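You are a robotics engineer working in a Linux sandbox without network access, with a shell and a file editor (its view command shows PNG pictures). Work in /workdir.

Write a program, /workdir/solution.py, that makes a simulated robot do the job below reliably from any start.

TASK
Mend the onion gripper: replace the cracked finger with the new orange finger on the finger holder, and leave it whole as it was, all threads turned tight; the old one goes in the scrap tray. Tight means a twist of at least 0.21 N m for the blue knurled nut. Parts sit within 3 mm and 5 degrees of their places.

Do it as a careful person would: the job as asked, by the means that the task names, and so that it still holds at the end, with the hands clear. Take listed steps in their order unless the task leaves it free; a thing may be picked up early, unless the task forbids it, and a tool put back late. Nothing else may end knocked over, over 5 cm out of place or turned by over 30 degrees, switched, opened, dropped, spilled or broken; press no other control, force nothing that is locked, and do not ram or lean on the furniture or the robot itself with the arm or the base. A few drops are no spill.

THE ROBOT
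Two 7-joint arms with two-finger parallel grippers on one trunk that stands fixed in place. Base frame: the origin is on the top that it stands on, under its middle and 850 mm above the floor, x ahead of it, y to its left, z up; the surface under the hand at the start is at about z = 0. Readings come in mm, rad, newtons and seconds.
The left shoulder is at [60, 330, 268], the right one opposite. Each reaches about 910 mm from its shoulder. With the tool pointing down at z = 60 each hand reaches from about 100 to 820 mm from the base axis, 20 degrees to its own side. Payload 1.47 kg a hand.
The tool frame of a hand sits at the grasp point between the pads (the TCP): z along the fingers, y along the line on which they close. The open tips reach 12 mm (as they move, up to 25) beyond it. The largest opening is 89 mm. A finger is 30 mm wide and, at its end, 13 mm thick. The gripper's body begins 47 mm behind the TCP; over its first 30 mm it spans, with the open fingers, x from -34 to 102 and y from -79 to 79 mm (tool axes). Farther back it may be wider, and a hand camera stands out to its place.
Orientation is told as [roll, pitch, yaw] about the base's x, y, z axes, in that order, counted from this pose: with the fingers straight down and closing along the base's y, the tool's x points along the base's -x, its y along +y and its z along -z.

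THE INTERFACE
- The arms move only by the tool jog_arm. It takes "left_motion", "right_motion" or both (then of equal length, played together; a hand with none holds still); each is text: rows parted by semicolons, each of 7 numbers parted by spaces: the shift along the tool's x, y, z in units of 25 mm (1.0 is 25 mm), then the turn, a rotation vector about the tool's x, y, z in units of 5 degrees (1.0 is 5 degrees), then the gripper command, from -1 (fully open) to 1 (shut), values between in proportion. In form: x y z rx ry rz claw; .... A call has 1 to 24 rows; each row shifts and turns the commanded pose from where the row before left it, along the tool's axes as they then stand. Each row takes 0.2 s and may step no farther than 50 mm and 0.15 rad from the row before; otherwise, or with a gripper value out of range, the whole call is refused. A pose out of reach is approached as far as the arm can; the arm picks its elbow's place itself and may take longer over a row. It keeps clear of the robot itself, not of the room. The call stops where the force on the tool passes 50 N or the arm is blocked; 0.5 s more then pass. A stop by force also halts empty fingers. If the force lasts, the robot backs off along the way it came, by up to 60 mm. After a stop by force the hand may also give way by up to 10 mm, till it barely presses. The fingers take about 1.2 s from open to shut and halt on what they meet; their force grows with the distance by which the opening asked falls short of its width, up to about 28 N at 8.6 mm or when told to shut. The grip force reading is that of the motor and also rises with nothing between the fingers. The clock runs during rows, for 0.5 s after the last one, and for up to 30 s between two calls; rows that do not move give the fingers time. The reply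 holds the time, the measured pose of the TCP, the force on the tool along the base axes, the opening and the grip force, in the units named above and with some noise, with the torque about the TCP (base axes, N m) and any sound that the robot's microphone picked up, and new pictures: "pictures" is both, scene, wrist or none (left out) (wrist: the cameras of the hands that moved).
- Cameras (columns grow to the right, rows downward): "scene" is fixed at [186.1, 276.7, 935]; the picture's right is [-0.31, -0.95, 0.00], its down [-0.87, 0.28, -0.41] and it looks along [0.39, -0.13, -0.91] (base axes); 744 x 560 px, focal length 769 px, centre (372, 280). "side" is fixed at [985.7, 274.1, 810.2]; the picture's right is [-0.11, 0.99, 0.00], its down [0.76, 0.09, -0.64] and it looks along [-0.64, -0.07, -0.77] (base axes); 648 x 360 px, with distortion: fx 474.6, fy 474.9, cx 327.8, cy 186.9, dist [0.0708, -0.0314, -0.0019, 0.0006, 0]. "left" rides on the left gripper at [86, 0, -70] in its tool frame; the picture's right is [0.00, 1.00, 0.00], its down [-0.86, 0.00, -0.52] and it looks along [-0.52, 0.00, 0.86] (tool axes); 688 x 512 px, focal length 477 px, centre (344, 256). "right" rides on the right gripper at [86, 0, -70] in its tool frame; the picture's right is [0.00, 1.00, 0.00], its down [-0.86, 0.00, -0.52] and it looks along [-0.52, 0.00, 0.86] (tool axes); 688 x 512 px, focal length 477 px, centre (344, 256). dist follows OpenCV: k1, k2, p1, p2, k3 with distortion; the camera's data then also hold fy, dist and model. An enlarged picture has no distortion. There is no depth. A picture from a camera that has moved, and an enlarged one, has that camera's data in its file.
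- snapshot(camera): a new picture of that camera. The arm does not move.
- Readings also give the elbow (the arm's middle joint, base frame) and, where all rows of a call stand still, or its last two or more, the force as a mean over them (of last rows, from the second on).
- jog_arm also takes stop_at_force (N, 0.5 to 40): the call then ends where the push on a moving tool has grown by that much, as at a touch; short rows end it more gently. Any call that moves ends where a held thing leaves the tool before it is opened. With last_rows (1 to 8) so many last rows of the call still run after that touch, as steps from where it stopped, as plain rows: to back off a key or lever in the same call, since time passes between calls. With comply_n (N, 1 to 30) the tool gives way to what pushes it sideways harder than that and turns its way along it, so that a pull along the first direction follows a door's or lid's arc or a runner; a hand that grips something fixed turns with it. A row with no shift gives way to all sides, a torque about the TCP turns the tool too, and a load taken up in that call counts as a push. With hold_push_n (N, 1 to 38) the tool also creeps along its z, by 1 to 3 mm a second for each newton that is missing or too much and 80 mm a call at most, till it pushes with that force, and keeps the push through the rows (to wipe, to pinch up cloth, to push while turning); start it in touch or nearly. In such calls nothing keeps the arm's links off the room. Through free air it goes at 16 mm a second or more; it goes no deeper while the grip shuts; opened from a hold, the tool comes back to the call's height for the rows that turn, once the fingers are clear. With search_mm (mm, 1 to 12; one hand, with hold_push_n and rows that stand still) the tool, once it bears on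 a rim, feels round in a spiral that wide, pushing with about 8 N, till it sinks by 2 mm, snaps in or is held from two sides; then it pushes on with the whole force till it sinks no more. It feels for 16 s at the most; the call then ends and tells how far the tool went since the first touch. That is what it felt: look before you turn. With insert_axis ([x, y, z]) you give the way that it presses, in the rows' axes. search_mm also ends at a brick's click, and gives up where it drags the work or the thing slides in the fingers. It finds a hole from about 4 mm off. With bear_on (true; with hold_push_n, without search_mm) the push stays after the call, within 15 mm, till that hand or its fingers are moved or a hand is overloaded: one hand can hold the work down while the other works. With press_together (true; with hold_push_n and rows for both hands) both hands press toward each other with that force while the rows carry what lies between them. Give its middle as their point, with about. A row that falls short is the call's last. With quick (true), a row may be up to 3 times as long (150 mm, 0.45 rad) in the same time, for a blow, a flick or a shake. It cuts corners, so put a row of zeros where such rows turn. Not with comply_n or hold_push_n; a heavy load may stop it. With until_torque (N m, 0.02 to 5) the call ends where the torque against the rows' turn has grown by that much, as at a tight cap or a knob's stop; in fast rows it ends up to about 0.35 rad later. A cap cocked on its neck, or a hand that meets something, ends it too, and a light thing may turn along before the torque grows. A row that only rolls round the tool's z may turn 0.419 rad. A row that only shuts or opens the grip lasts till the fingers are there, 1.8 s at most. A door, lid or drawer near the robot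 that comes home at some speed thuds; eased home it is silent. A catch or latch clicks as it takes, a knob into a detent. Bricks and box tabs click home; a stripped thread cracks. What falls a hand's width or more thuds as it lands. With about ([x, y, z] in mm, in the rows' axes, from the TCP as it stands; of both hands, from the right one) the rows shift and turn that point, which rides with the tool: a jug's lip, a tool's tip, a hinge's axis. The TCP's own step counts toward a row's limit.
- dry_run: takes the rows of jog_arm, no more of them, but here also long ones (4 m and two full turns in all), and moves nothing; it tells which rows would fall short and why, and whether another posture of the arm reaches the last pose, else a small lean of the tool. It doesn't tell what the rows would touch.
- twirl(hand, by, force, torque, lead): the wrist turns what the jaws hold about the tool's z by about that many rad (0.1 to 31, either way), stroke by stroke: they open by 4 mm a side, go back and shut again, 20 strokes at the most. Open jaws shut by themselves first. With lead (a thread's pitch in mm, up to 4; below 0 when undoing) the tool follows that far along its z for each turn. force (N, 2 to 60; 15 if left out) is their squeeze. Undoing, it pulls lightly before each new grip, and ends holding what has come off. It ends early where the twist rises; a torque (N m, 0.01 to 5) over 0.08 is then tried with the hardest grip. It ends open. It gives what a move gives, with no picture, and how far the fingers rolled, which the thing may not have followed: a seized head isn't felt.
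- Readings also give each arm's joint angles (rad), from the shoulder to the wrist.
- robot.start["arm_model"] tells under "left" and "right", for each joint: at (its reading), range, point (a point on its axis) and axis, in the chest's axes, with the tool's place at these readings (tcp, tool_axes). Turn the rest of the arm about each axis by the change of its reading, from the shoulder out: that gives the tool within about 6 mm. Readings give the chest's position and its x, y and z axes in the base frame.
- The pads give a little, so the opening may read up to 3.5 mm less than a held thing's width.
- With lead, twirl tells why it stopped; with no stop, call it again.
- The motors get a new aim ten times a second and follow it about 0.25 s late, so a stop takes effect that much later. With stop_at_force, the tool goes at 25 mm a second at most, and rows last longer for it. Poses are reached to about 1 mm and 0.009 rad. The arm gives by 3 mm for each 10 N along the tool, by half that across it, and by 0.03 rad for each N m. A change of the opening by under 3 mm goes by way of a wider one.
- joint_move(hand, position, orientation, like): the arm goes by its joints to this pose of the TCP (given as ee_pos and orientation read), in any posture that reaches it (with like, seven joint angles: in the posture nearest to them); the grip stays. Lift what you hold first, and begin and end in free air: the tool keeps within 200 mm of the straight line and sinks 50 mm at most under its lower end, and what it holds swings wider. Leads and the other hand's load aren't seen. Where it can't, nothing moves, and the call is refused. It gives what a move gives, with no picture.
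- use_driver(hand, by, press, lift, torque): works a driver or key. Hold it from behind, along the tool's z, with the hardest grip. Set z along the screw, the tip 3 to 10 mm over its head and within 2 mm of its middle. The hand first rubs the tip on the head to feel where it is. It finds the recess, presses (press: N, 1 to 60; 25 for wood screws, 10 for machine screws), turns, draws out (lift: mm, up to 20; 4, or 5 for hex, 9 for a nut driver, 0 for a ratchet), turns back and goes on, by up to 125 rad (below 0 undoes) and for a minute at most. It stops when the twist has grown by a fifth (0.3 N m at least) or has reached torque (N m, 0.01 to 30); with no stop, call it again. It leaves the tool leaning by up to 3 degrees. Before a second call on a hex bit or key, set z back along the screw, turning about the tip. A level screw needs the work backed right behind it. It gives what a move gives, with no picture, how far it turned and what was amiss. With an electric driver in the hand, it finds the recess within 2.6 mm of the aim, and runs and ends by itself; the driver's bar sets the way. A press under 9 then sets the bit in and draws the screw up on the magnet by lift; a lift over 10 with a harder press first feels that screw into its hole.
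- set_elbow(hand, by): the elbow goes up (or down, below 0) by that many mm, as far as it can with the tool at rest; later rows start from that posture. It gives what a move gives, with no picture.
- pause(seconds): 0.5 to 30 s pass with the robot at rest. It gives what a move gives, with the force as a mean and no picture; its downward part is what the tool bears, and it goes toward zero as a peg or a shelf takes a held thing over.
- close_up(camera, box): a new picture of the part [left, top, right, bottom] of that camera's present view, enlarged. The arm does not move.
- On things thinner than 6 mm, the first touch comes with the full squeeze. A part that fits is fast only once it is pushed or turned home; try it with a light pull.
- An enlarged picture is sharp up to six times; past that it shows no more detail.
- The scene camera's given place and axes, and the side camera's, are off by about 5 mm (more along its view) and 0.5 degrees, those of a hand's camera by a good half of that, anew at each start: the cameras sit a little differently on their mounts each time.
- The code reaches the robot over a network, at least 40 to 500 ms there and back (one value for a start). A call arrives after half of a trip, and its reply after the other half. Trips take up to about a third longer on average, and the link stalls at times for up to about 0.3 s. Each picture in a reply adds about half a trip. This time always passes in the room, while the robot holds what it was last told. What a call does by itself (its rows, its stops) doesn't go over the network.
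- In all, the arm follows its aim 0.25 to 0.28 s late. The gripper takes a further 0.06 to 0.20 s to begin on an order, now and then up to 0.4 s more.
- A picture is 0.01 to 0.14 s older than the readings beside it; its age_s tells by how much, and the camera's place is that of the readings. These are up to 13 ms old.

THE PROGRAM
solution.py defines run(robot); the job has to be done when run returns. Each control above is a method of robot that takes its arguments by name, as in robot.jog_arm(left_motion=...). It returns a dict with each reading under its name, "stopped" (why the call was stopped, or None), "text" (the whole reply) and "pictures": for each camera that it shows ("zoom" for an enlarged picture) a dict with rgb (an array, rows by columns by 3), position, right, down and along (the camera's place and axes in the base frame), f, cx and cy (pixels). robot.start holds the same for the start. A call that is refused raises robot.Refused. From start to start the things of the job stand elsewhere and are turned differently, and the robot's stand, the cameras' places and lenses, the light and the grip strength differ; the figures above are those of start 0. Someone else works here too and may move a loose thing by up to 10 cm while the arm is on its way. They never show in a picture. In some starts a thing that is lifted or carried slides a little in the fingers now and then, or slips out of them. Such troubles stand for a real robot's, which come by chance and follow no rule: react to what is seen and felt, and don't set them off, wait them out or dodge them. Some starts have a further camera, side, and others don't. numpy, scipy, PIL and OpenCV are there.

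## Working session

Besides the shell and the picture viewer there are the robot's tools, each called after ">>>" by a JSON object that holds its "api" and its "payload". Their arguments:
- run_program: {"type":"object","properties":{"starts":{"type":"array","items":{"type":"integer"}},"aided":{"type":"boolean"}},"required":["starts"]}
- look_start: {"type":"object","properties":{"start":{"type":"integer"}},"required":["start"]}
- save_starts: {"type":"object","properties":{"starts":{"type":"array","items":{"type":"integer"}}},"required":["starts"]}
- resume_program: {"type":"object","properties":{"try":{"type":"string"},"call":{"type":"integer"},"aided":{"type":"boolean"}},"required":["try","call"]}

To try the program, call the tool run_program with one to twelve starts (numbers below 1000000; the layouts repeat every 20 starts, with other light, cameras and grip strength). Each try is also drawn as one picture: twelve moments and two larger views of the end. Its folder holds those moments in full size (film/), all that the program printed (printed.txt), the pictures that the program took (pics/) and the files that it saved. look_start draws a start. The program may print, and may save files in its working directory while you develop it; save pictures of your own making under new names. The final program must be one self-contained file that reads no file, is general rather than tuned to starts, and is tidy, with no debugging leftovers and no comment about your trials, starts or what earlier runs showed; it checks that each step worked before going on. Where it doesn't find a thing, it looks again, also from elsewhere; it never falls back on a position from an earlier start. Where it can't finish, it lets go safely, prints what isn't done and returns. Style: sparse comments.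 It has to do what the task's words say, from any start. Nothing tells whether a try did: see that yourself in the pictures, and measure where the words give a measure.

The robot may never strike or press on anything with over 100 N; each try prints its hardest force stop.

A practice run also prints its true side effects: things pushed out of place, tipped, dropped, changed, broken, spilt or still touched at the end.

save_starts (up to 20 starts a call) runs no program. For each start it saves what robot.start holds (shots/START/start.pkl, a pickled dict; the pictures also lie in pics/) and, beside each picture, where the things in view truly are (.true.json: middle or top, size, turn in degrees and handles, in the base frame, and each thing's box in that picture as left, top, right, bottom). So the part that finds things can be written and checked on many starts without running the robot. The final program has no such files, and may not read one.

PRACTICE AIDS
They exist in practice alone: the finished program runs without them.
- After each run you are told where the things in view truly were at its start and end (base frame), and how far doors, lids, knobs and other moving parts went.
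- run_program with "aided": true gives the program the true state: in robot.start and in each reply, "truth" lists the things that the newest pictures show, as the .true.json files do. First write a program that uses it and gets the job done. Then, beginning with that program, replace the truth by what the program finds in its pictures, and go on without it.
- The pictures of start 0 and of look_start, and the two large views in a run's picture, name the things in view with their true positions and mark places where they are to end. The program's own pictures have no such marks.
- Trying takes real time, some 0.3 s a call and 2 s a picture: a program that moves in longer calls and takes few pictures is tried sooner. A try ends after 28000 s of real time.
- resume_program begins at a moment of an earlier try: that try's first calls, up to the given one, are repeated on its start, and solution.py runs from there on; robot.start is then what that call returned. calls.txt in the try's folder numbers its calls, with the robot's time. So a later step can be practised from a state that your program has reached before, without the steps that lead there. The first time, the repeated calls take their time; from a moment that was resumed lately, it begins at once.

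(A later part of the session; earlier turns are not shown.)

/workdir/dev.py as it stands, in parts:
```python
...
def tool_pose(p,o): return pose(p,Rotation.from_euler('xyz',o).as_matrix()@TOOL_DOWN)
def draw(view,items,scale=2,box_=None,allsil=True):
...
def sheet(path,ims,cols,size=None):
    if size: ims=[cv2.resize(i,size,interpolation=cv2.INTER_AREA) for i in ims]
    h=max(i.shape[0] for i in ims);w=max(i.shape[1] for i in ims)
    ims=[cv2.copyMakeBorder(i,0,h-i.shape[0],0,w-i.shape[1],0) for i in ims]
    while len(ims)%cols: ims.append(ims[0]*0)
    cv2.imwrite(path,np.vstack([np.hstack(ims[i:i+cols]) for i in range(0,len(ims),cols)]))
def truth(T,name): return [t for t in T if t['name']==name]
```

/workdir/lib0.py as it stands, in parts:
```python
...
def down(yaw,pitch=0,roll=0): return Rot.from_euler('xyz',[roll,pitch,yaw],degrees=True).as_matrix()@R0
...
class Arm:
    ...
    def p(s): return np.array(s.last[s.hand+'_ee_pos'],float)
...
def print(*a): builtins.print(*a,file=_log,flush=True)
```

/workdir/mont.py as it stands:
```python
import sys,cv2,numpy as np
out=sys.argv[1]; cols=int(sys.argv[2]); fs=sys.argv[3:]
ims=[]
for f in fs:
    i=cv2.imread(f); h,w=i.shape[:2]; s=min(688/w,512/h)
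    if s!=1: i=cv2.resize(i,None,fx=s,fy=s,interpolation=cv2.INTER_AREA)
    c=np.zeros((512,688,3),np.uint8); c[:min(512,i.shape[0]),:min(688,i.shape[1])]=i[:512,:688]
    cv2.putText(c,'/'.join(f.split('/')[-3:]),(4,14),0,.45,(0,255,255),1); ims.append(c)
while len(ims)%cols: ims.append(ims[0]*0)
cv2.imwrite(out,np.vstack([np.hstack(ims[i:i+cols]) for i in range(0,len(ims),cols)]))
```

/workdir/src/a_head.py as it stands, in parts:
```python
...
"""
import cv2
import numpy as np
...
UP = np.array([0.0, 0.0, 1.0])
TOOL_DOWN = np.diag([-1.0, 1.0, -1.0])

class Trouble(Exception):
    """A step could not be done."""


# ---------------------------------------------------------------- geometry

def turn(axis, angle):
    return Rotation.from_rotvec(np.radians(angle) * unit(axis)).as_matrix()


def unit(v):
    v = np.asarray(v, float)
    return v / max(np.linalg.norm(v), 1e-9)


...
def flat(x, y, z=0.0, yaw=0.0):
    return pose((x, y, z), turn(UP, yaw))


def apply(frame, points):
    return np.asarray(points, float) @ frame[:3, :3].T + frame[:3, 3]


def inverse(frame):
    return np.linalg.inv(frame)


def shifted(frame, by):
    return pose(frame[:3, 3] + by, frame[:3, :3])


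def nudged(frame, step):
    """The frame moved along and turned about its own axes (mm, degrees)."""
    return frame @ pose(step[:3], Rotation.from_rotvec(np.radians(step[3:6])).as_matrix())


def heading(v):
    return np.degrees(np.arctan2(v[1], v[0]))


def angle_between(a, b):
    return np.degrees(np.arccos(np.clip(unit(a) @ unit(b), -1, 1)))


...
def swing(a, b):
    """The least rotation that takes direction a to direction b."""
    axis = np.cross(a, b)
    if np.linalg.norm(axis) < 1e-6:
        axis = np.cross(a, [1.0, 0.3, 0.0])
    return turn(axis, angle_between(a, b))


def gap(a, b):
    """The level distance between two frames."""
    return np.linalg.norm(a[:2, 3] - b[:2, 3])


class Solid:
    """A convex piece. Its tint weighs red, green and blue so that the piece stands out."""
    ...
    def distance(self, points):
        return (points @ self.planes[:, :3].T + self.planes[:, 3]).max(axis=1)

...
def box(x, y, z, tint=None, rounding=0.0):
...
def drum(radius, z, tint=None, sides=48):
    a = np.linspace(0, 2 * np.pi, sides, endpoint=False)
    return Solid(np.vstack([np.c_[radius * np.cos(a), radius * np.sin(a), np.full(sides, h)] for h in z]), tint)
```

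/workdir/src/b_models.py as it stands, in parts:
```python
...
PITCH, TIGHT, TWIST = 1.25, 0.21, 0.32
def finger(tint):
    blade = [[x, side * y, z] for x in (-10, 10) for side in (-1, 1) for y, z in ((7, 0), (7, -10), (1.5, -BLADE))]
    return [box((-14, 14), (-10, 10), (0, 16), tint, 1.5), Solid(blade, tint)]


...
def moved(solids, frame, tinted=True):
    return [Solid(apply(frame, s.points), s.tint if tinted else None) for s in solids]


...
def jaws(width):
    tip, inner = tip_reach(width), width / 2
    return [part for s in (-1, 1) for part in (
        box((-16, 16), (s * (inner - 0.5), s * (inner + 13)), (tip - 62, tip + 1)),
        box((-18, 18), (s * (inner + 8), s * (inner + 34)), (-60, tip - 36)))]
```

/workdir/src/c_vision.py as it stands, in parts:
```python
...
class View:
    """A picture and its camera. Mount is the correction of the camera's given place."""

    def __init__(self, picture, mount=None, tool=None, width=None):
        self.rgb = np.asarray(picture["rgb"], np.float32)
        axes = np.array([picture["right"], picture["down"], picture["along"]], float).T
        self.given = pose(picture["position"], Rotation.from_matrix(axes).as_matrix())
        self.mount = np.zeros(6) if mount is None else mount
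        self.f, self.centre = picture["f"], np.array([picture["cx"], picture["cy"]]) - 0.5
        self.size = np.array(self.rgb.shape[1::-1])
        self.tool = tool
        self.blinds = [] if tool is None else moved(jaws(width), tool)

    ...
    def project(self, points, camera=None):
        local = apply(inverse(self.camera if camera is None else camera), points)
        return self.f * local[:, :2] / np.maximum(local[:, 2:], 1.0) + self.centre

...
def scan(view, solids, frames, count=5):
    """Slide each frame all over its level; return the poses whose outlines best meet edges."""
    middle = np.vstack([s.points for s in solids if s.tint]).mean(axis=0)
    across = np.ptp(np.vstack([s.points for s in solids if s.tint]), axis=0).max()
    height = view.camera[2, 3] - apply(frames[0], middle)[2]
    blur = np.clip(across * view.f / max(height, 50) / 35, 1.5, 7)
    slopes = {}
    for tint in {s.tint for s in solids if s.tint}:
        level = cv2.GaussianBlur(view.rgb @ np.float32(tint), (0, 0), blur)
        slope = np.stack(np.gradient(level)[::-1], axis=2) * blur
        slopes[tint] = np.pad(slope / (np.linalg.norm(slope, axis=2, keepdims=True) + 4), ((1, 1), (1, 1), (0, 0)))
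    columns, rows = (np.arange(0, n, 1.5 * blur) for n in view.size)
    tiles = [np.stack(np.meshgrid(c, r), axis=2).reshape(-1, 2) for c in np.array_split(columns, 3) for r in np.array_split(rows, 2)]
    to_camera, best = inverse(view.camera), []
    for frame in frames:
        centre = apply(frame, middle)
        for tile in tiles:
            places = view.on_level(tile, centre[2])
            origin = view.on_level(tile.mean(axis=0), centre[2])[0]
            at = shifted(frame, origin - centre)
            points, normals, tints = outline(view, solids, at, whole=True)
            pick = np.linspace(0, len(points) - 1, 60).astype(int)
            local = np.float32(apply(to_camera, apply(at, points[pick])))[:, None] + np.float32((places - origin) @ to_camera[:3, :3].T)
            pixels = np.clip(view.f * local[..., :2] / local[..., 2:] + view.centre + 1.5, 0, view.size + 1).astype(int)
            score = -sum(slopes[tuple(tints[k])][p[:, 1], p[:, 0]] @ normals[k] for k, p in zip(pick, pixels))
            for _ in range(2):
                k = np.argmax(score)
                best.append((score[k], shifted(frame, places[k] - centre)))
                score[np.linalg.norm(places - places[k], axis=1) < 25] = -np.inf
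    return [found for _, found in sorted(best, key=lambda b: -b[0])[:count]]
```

View /workdir/tmp/a.png

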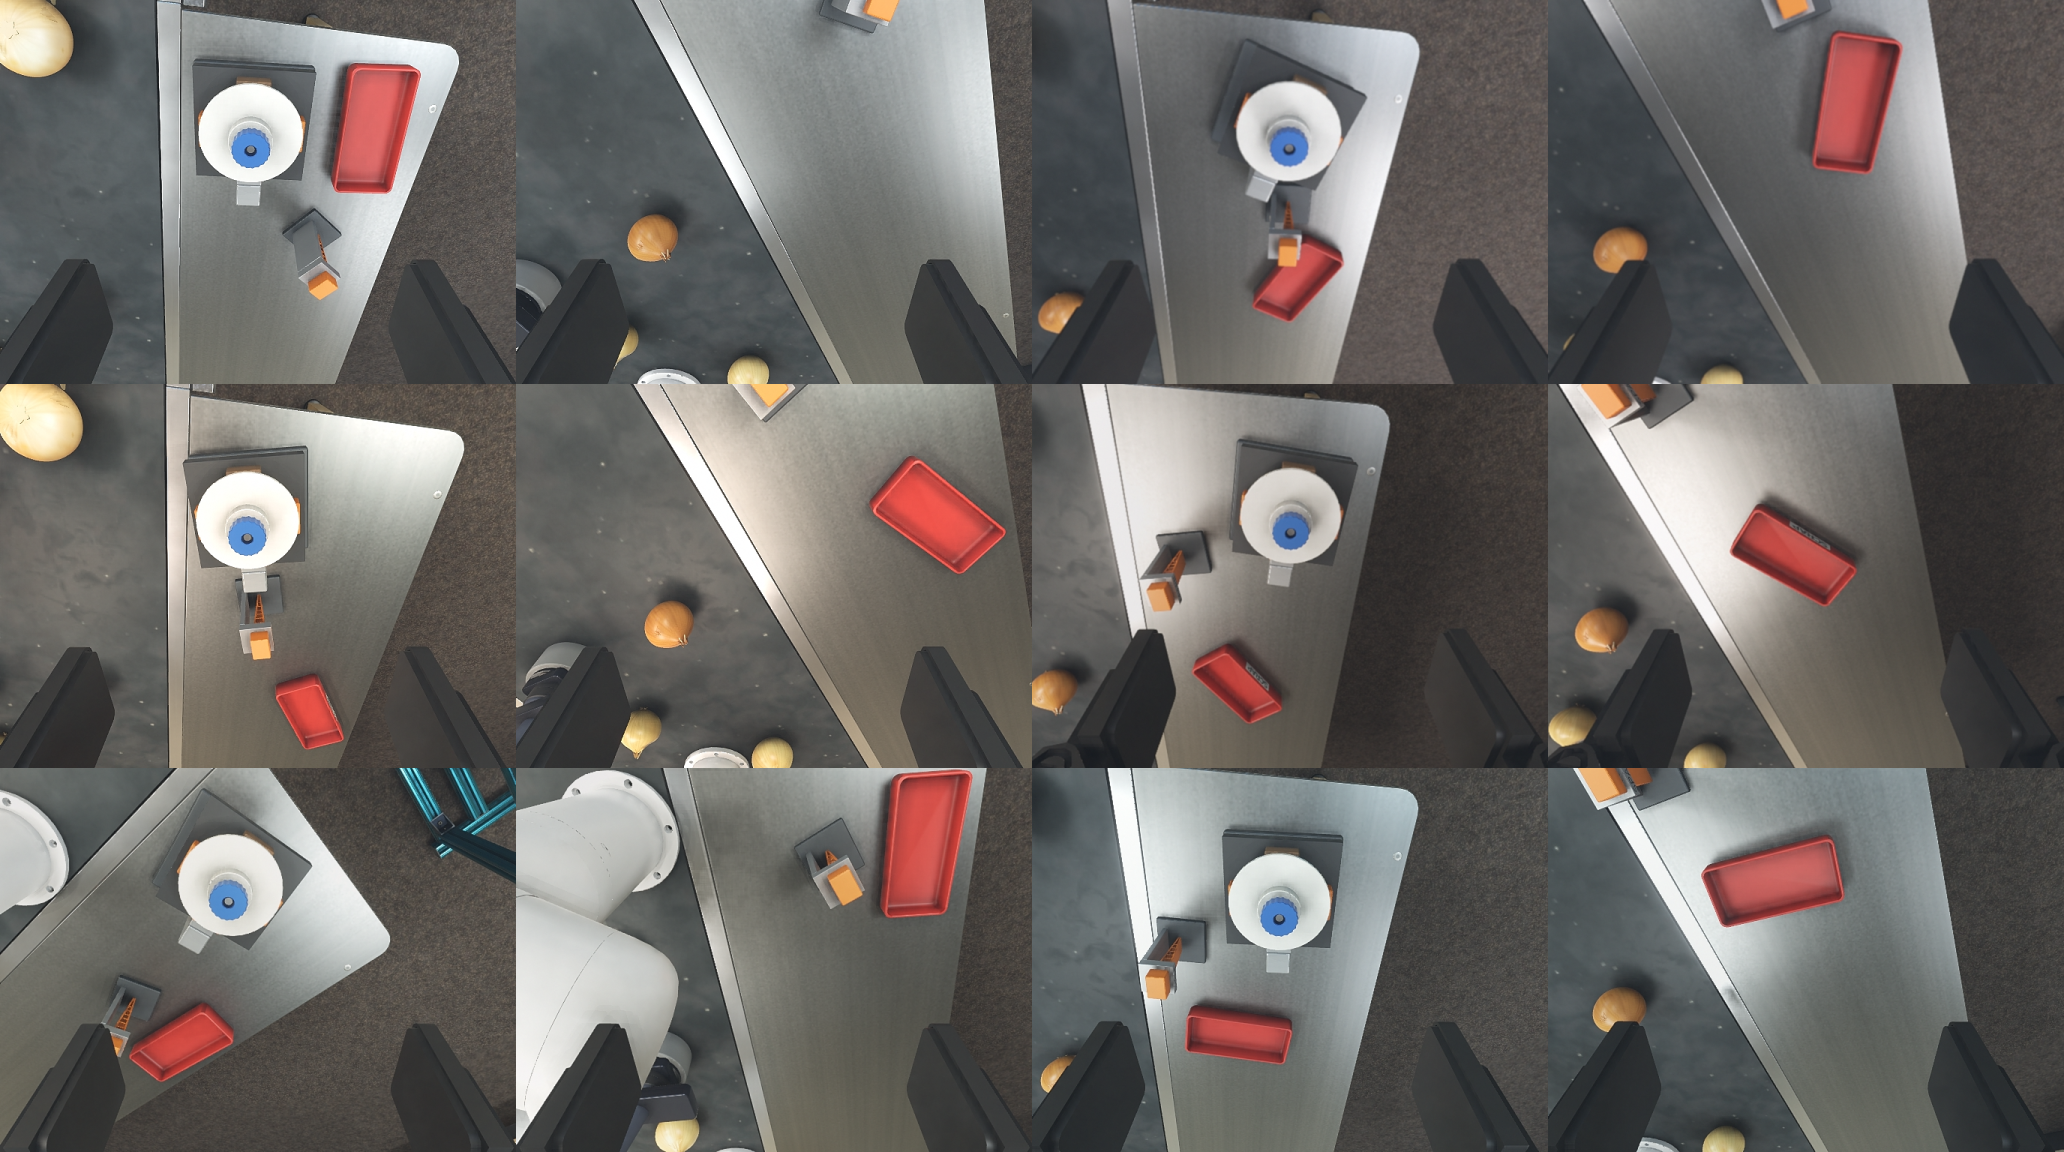

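```bash
cd /workdir && cat >> src/c_vision.py <<'EOF'


def open_table(views, solids, middle, cell=2.0, half=420):
    """Places on the table and the bare room around each: smooth ground that reaches in between the solids."""
    ticks = np.arange(-half, half, cell)
    places = np.dstack([*np.meshgrid(middle[0] + ticks, middle[1] + ticks), np.zeros((len(ticks),) * 2)])
    seen, rough = np.zeros((2, *places.shape[:2]), bool)
    for view in views:
        clear = np.zeros(view.size[::-1], np.uint8)
        clear[4:-4, 4:-4] = 1
        for solid in [*solids, *view.blinds]:
            shape = cv2.convexHull(np.clip(view.project(solid.points), -3000, 3000).astype(np.int32))
            cv2.polylines(cv2.fillConvexPoly(clear, shape, 0), [shape], True, 0, 16)
        tone = cv2.GaussianBlur(np.log(view.rgb + 20), (0, 0), 1.5)
        slope = np.hypot(*np.gradient(tone, axis=(0, 1))).mean(axis=2)
        grid = np.float32(view.project(places.reshape(-1, 3))).reshape(*seen.shape, 2)
        here = cv2.remap(clear, grid, None, cv2.INTER_NEAREST) > 0
        seen |= here
        rough |= here & (cv2.remap(cv2.dilate(slope, np.ones((3, 3))), grid, None, cv2.INTER_LINEAR) > 0.02)
    room = cv2.distanceTransform(np.pad(np.uint8(seen & ~rough), 1), cv2.DIST_L2, 5)[1:-1, 1:-1] * cell
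    feet = np.vstack([s.points[s.points[:, 2] < 5, :2] for s in solids])
    between = cv2.fillConvexPoly(np.zeros(seen.shape, np.uint8), cv2.convexHull(np.int32((feet - middle[:2] + half) / cell)), 1)
    labels = cv2.connectedComponents(np.uint8(room > 16))[1]
    table = np.isin(labels, labels[(cv2.dilate(between, np.ones((9, 9))) > 0) & (labels > 0)])
    return places[::4, ::4][table[::4, ::4]], room[::4, ::4][table[::4, ::4]]
EOF
cat > t3.py <<'EOF'
from dev import *
import time
ims=[]
for d in sorted(glob.glob('runs/007_*')):
    sh=pickle.load(open(d+'/shots.pkl','rb'))
    V=[View(s[1],None,tool_pose(s[3],s[4]),89) for s in (sh[0],sh[5])]
    T=sh[0][2]+sh[5][2]; n=truth(T,'blue knurled nut')[0]; st=flat(*n['centre'][:2],0,n['yaw']-90)
    h=truth(T,'finger holder')[0]; t=truth(T,'scrap tray')[0]
    S=moved(STAND+moved(NUT,flat(0,0,141))+moved(COVER,flat(0,0,124)),st)+moved(HOLDER+moved(finger(None),flat(0,0,94)),flat(*h['centre'][:2],0,h['yaw']))+moved(TRAY,flat(*t['centre'][:2],0,t['yaw']))
    t0=time.time(); p,r=open_table(V,S,st[:3,3]+[0,-150,0]); print(d,time.time()-t0,len(p),r.max())
    for v in V:
        im=draw(v,[(S,np.eye(4))],1)
        for q,rr in zip(v.project(p),r): cv2.circle(im,tuple(int(x) for x in q),2,(0,255,0) if rr>58 else (0,255,255) if rr>35 else (255,0,0),-1)
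        ims.append(im)
sheet('tmp/a.png',ims,5,(413,307))
EOF
python3 t3.py
```

```text
runs/007_start22 0.23219680786132812 1478 146.0
runs/007_start25 0.199493408203125 1240 98.0
runs/007_start28 0.14365196228027344 1381 106.0
runs/007_start30 0.16778802871704102 1120 74.39379
runs/007_start33 0.15958690643310547 1185 74.0
runs/007_start34 0.16451525688171387 1355 122.0
runs/007_start35 0.16075992584228516 1350 129.5752
runs/007_start37 0.14759325981140137 1479 142.0
runs/007_start39 0.14321064949035645 1474 95.87598
runs/007_start47 0.15299510955810547 1131 73.100784
```

View /workdir/tmp/a.png

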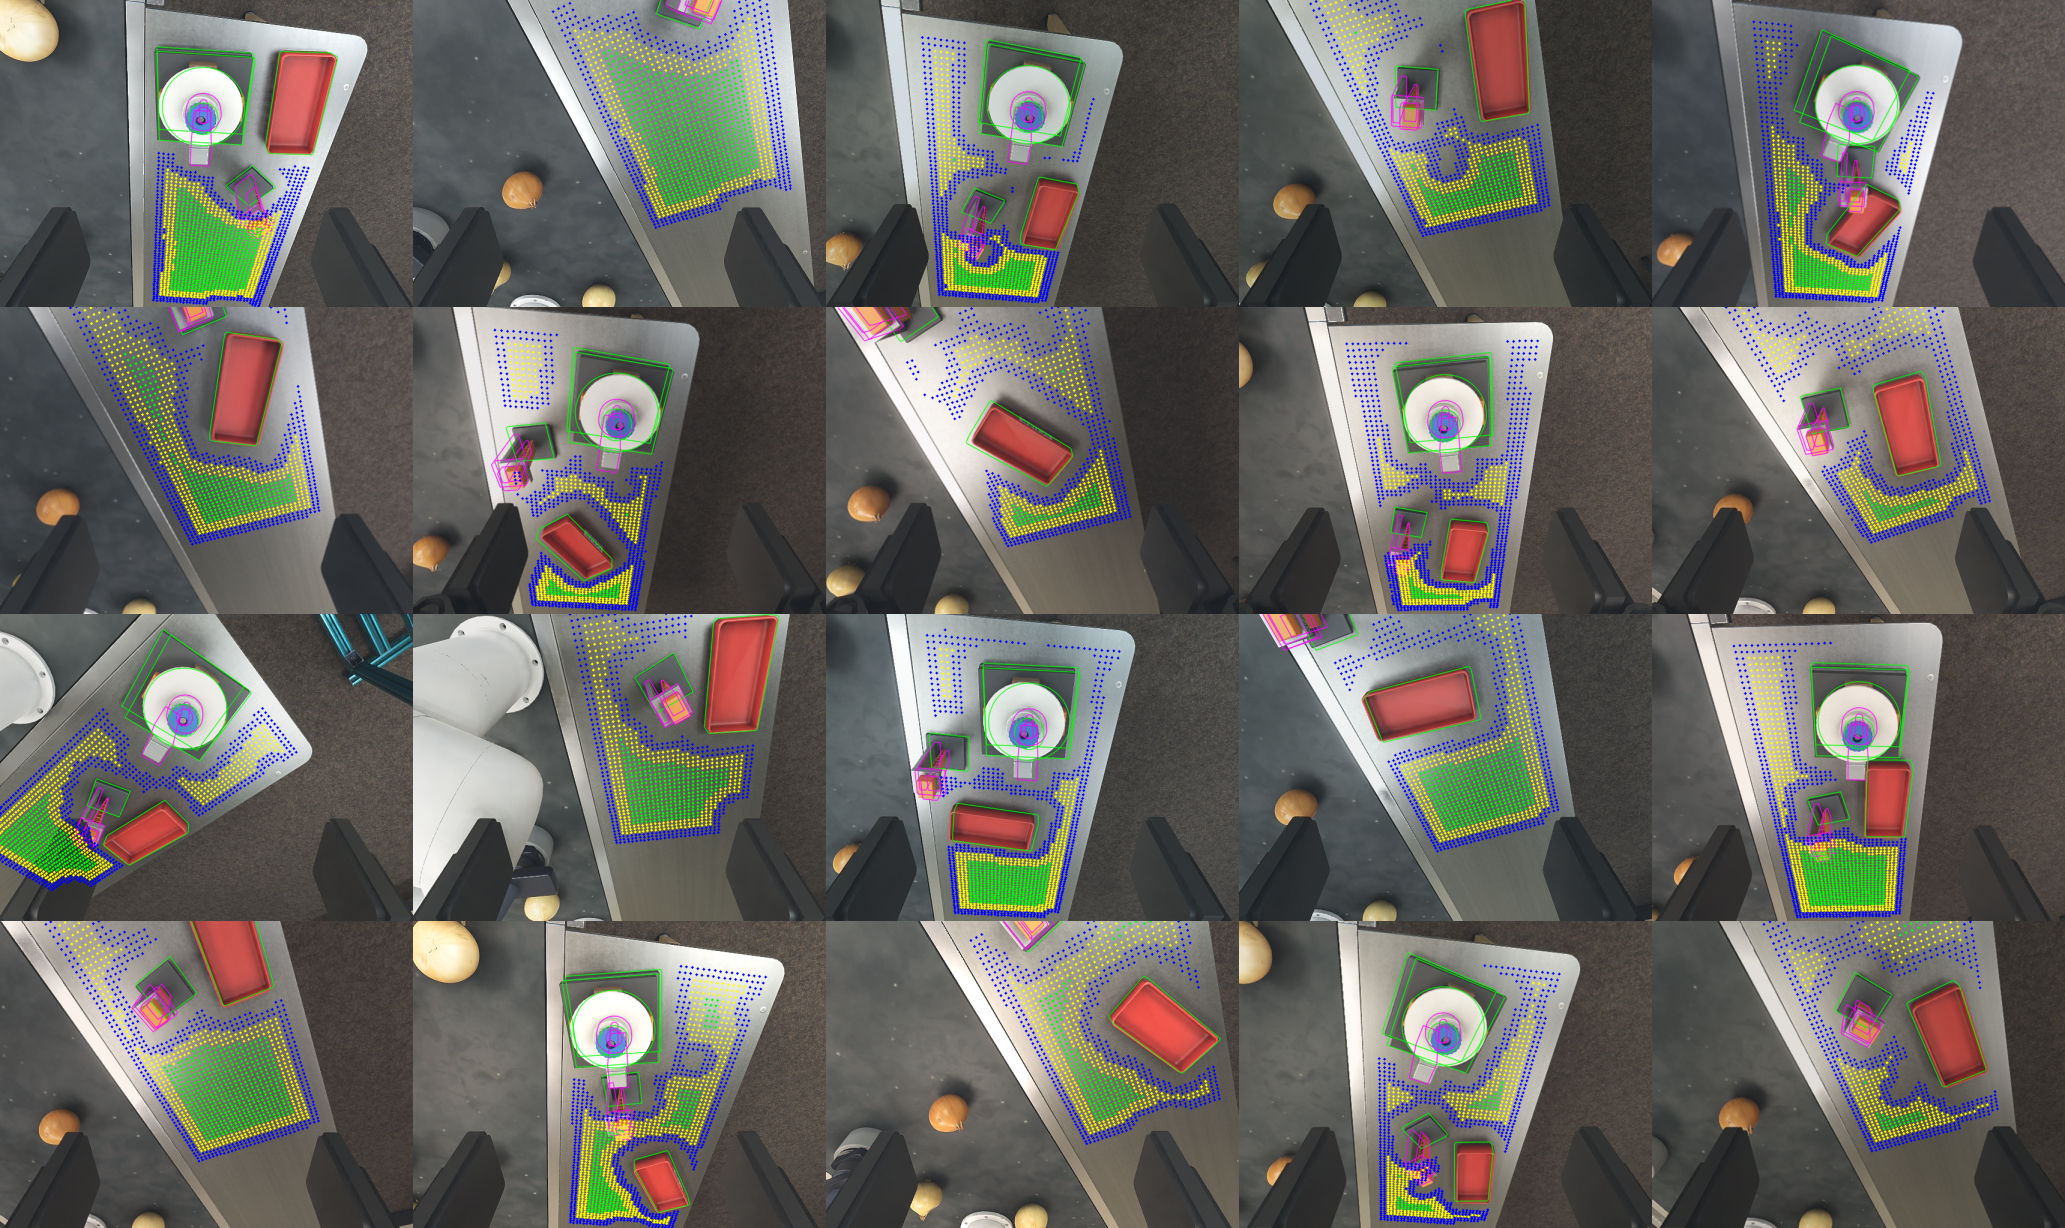

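```bash
cd /workdir && python3 - <<'EOF'
import pickle,numpy as np
d=pickle.load(open('shots/0/start.pkl','rb'))
print([k for k in d]); m=d['arm_model']['left']
print(m if not isinstance(m,dict) else '\n'.join(f'{k}: {v}' for k,v in m.items()))
print(d['text'][:1500])
EOF
grep -h "stopped\|short" -r runs/*/log.txt runs/*/printed.txt | grep -o "stopped[^]]*" | sed 's/row [0-9]*/row N/' | sort | uniq -c
```

```text
['stopped', 'text', 't', 'left_ee_pos', 'left_orientation', 'left_force', 'left_ft_torque', 'left_width', 'left_gripper_force', 'left_joint angles', 'left_elbow', 'right_ee_pos', 'right_orientation', 'right_force', 'right_ft_torque', 'right_width', 'right_gripper_force', 'right_joint angles', 'right_elbow', 'chest position', 'chest axes', 'pictures', 'arm_model']
at: [-0.75311, -0.68434, 0.22986, 2.15583, 0.14521, 1.65632, 2.58047]
range: [[-3.05433, 3.05433], [-2.02458, 2.05949], [-3.05433, 3.05433], [-0.05236, 3.15905], [-3.05433, 3.05433], [-1.65806, 3.10669], [-3.05433, 3.05433]]
point: [[60.0, 330.0, 0.0], [60.0, 330.0, 0.0], [-75.2, 203.3, 227.1], [-38.1, 221.7, 259.4], [251.3, 390.3, 365.0], [251.3, 390.3, 365.0], [315.6, 430.8, 268.0]]
axis: [[0.0, 0.0, -1.0], [-0.6839, 0.7296, 0.0], [0.4613, 0.4323, -0.7748], [-0.5371, 0.8312, 0.1441], [-0.8435, -0.5303, -0.0854], [-0.5322, 0.8466, -0.0001], [-0.0001, 0.0001, 1.0]]
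slides: [False, False, False, False, False, False, False]
tcp: [315.6, 430.8, 118.2]
tool_axes: [[-1.0, 0.0, -0.0001], [-0.0001, 1.0, -0.0001], [0.0001, -0.0001, -1.0]]
t: 0.0
left_ee_pos: [315.7, 430.9, 386.3]
left_orientation: [0.0, 0.0, 0.0]
left_force: [1.1, -0.4, 0.5]
left_ft_torque: [0.01, 0.0, -0.01]
left_width: 88.6
left_gripper_force: 0.0
left_joint angles: [-0.752, -0.684, 0.23, 2.155, 0.145, 1.656, 2.58]
left_elbow: [-36.9, 221.4, 527.7]
right_ee_pos: [462.9, 3.9, 361.3]
right_orientation: [0.0, 0.0, 0.0]
right_force: [-0.3, -0.1, -0.8]
right_ft_torque: [0.03, -0.01, 0.02]
right_width: 88.9
right_gripper_force: 0.0
right_joint angles: [0.518, 0.173, 0.199, 1.45, -0.035, 1.52, -2.426]
right_elbow: [144.0, -271.2, 548.5]
chest position: [-0.1, 0.1, 268.1]
chest axes: [[1.0, 0.0, 0.0], [0.0, 1.0, 0.0], [0.0, 0.0, 1.0]]
      6 stopped in row N (left hand): it sank and bears again, or is held from two sides; the commanded pose is now the measured one'
      8 stopped in row N (left hand): the force on the tool changed by as much as was asked; the commanded pose now lies on the row's line, as far along as the tool got
     25 stopped in row N (left hand): the force on the tool changed by as much as was asked; the commanded pose now lies on the row's line, as far along as the tool got"
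      1 stopped in row N (left hand): the held thing left the tool; the commanded pose is now the measured one'
      1 stopped': None, 'text': "left hand would fall short: row N, 2, 3 (row 1: the arm would meet the robot's body; short by 10.0 mm and 0.0 rad; another posture of the arm reaches the last pose)", 'left hand would fall short': "row 1, 2, 3 (row 1: the arm would meet the robot's body; short by 10.0 mm and 0.0 rad; another posture of the arm reaches the last pose)", 'truth': [{'name': 'onion gripper', 'centre': [551.0, 359.0, 77.0
      1 stopped: it has come off its thread and is still held
      1 stopped: it has come off its thread and is still held'
      1 stopped: the twist at the wrist rose to the torque asked for'
```

```bash
cd /workdir && python3 - <<'EOF'
s=open('src/a_head.py').read()
s=s.replace('''class Trouble(Exception):
    """A step could not be done."""
''','''class Trouble(Exception):
    """A step could not be done."""


class Slipped(Trouble):
    """The held part left the jaws."""
''')
s=s.replace('''def angle_between(a, b):''','''def wrap(angle):
    return (angle + 180) % 360 - 180


def angle_between(a, b):''')
s=s.replace('''def gap(a, b):''','''def downward(place, yaw, tilt=0.0):
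    """A tool pose that points down; a tilt above 0 lifts the camera's side."""
    return pose(place, turn(UP, yaw) @ TOOL_DOWN @ turn((0, 1, 0), tilt))


def yaw_of(tool):
    return heading(swing(tool[:3, 2], -UP) @ tool[:3, 1]) - 90


def gap(a, b):''')
open('src/a_head.py','w').write(s)

s=open('src/c_vision.py').read()
s=s.replace("blur = np.clip(across * view.f / max(height, 50) / 35, 1.5, 7)","blur = np.clip(across * view.f / max(height, 50) / 35, 2, 7)")
s=s.replace("pick = np.linspace(0, len(points) - 1, 60).astype(int)","pick = np.linspace(0, len(points) - 1, min(len(points), 24 if across < 40 else 80)).astype(int)")
s=s.replace("best.append((score[k], shifted","best.append((score[k] / len(pick), shifted")
s=s.replace('''    return places[::4, ::4][table[::4, ::4]], room[::4, ::4][table[::4, ::4]]
''','''    rim = cv2.convexHull(np.float32(places[cv2.dilate(np.uint8(table), disc(14 / cell)) > 0][:, :2].tolist() + feet.tolist()))
    spots = places[::5, ::5][(table & (room > 22))[::5, ::5]]
    return spots, np.array([cv2.pointPolygonTest(rim, tuple(p[:2]), True) for p in spots])
''')
s=s.replace('''"""Places on the table and the bare room around each: smooth ground that reaches in between the solids."""''','''"""Bare spots and how far each is from the table's edge. The table is the smooth ground between the solids."""''')
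s=s.replace('''def open_table''','''def disc(radius):
    return cv2.getStructuringElement(cv2.MORPH_ELLIPSE, (2 * int(radius) + 1,) * 2)


def open_table''')
s=s.replace('''    def __init__(self, picture, mount=None, tool=None, width=None):''','''    def __init__(self, picture, mount, tool, width):''')
s=s.replace('''        self.mount = np.zeros(6) if mount is None else mount
''','''        self.mount = mount
''')
s=s.replace('''        self.blinds = [] if tool is None else moved(jaws(width), tool)''','''        self.blinds = moved(jaws(width), tool)''')
open('src/c_vision.py','w').write(s)
EOF
cat >> src/b_models.py <<'EOF'


@lru_cache(None)
def hand_points(width):
    """Points all over the hand, in the tool's frame."""
    side = max(48, width / 2 + 35)
    body = [box((-34, 45), (-side, side), (-77, -47)), box((30, 104), (-36, 36), (-110, -47)), drum(58, (-300, -77), sides=8)]
    return skin(jaws(width) + body)


def skin(solids, spacing=9.0):
    points = [s.points for s in solids]
    for solid in solids:
        low, high = solid.points.min(axis=0), solid.points.max(axis=0)
        ticks = [np.linspace(a, b, int((b - a) / spacing) + 2) for a, b in zip(low, high)]
        grid = np.stack(np.meshgrid(*ticks), axis=3).reshape(-1, 3)
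        depth = solid.distance(grid)
        points.append(grid[(depth < 0.1) & (depth > -spacing / 2)])
    return np.vstack(points)


class Thing:
    """Something on the table. A part that sits in a host has its seat in the host's frame."""

    def __init__(self, name, solids, rests=(), blocks=None, width=None, grip_height=None):
        self.name, self.solids, self.blocks = name, solids, blocks or solids
        self.rests, self.width, self.grip_height = rests, width, grip_height
        self.host, self.seat, self.parts = None, None, []

    @property
    def pose(self):
        return self.seat if self.host is None else self.host.pose @ self.seat

    def put(self, seat, host=None):
        if self.host is not None:
            self.host.parts.remove(self)
        self.seat, self.host = seat, host
        if host is not None:
            host.parts.append(self)

    def model(self):
        return self.solids + [s for part in self.parts for s in moved(part.solids, part.seat)]

    def obstacles(self):
        """Its pieces in the base frame, each drawn out down to the table."""
        corners = [apply(self.pose, s.points) for s in self.blocks]
        return [Solid(np.vstack([p, p * [1, 1, 0]])) for p in corners]
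EOF
sed -i 's/^import cv2/from functools import lru_cache\n\nimport cv2/' src/a_head.py
cat > src/d_arm.py <<'EOF'


# ---------------------------------------------------------------- the arm

OPEN, ROLL_LIMIT = 89.2, 160.0


class Arm:
    """One arm. Aim is the commanded pose of its tool."""

    def __init__(self, robot, side):
        self.robot, self.side, self.reply = robot, side, robot.start
        self.sign = 1 if side == "left" else -1
        self.shoulder = np.array([60.0, 330.0 * self.sign, 268.0])
        self.aim, self.opening = self.pose, OPEN
        self.mount, self.parts = np.zeros(6), []

    def reading(self, name):
        return self.reply[f"{self.side}_{name}"]

    @property
    def pose(self):
        return pose(self.reading("ee_pos"), Rotation.from_euler("xyz", self.reading("orientation")).as_matrix() @ TOOL_DOWN)

    @property
    def width(self):
        return self.reading("width")

    def azimuth(self, tool):
        return heading(tool[:3, 3] - self.shoulder)

    def roll(self, tool):
        """About where the wrist's last joint stands with the tool in this pose."""
        return wrap(yaw_of(tool) - self.azimuth(tool) + 180)

    def rolled(self, place, roll):
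        return downward(place, roll - 180 + self.azimuth(pose(place)))

    def within_reach(self, place):
        """The nearest place at that height which the tool reaches pointing down."""
        out = (place - self.shoulder) * [1, 1, 0]
        far = 66 + np.sqrt(635 ** 2 - (place[2] - 21) ** 2)
        return place + unit(out) * (np.clip(np.linalg.norm(out), 200, far) - np.linalg.norm(out))

    def path(self, stops, step=40.0, turn_step=8.0):
        """Poses along straight lines through the stops; the wrist turns the way that its range allows."""
        poses, a = [], self.aim
        joint = self.sign * np.degrees(self.reading("joint angles")[6])
        roll = joint + wrap(self.roll(a) - joint)
        for b in stops:
            spin = self.roll(b) - roll + wrap(self.azimuth(b) - self.azimuth(a))
            leans = [Rotation.from_matrix(turn(UP, -yaw_of(t)) @ t[:3, :3] @ TOOL_DOWN).as_rotvec() for t in (a, b)]
            angle = np.hypot(spin, np.degrees(np.linalg.norm(leans[1] - leans[0])))
            count = int(max(np.linalg.norm(b[:3, 3] - a[:3, 3]) / step, angle / turn_step)) + 1
            for share in np.arange(1, count + 1) / count:
                leaning = Rotation.from_rotvec(leans[0] + share * (leans[1] - leans[0])).as_matrix()
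                axes = turn(UP, yaw_of(a) + share * spin) @ leaning @ TOOL_DOWN
                poses.append(pose(a[:3, 3] + share * (b[:3, 3] - a[:3, 3]), axes))
            a, roll = b, self.roll(b)
        return poses

    def motion(self, poses):
        rows = []
        for a, b in zip([self.aim, *poses], poses):
            step = inverse(a) @ b
            row = [*step[:3, 3] / 25, *Rotation.from_matrix(step[:3, :3]).as_rotvec(degrees=True) / 5, 1 - 2 * self.opening / OPEN]
            rows.append(" ".join(f"{v:.5f}" for v in row))
        return {f"{self.side}_motion": "; ".join(rows)}

    def reaches(self, stops):
        poses = self.path(stops, 150, 45)
        return "fall short" not in self.robot.dry_run(**self.motion(poses))["text"]

    def follow(self, poses, **options):
        """Play the poses; return whether they were played to the end."""
        for first in range(0, len(poses), 24):
            batch = poses[first:first + 24]
            self.reply = self.robot.jog_arm(**self.motion(batch), **options)
            stopped = self.reply["stopped"]
            if stopped and "on the row's line" in self.reply["text"]:
                self.aim = self.nearest_on([self.aim, *batch])
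            elif stopped or "hold_push_n" in options:
                self.aim = self.pose
            else:
                self.aim = batch[-1]
            if self.parts and self.opening == 0 and self.width < 0.4 * self.parts[0].width:
                raise Slipped(f"the {self.parts[0].name} slipped out of the jaws")
            if stopped:
                return False
        return True

    def nearest_on(self, poses):
        now = self.pose
        steps = [np.r_[d[:3, 3], Rotation.from_matrix(d[:3, :3]).as_rotvec(degrees=True)]
                 for d in (inverse(a) @ b for a, b in zip(poses, poses[1:]))]
        along = [nudged(a, share * step) for a, step in zip(poses, steps) for share in np.linspace(0, 1, 21)]
        return min(along, key=lambda t: np.linalg.norm((t - now) * [50, 50, 50, 1]))

    def move(self, *stops, step=40.0):
        if not self.follow(self.path(stops, step)):
            raise Trouble(f"the arm was stopped: {self.reply['stopped']}")

    def feel(self, goal, force=4.0, step=4.0):
        """Move gently; return whether the goal was reached without a touch."""
        return self.follow(self.path([goal], step, 1.5), stop_at_force=force)

    def rise(self, height, force=12.0):
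        return self.feel(shifted(self.aim, height * UP), force, 5.0)

    def descend(self, goal, stages, point=(0, 0, 0)):
        """Come down over the goal by stages, steering a point of the tool onto its line. False at a touch."""
        error = np.zeros(3)
        for height in stages:
            if not self.feel(shifted(goal, height * UP - error)):
                return False
            miss = apply(self.pose, point) - apply(goal, point) - height * UP
            error += miss * [0.8, 0.8, 0.5]
        return True

    def grip(self, opening):
        self.opening = min(opening, OPEN)
        self.follow([self.aim])

    def screw(self, angle, **options):
        """Roll about the tool's z, clockwise from above if above 0, following the thread's lead."""
        count = int(abs(angle) / 23) + 1
        steps = [(0, 0, PITCH * a / 360, 0, 0, a) for a in np.arange(1, count + 1) * angle / count]
        return self.follow([nudged(self.aim, np.array(step)) for step in steps], **options)

    def wind(self, roll):
        """Roll the open hand till the wrist's last joint stands there."""
        angle = self.sign * np.degrees(self.reading("joint angles")[6]) - roll
        count = int(abs(angle) / 23) + 1
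        self.follow([self.aim @ flat(0, 0, 0, a) for a in np.arange(1, count + 1) * angle / count])

    def look(self):
        self.reply = {**self.reply, **self.robot.snapshot(camera=self.side)}
        return View(self.reply["pictures"][self.side], self.mount, self.pose, self.width)
EOF
python3 - <<'EOF'
import pickle
EOF
grep -n "snapshot" -A3 runs/010_start3/calls.txt | head -5
```

```text
49:49 108.8 s snapshot
50-50 110.3 s jog_arm
51-51 113.2 s jog_arm
52:52 113.6 s snapshot
53-53 115.8 s jog_arm
```

```bash
cd /workdir && python3 mont.py tmp/a.png 3 shots/{7,19,14,15,6,2}/pics/000_scene.png
```

```text
(no output)
```

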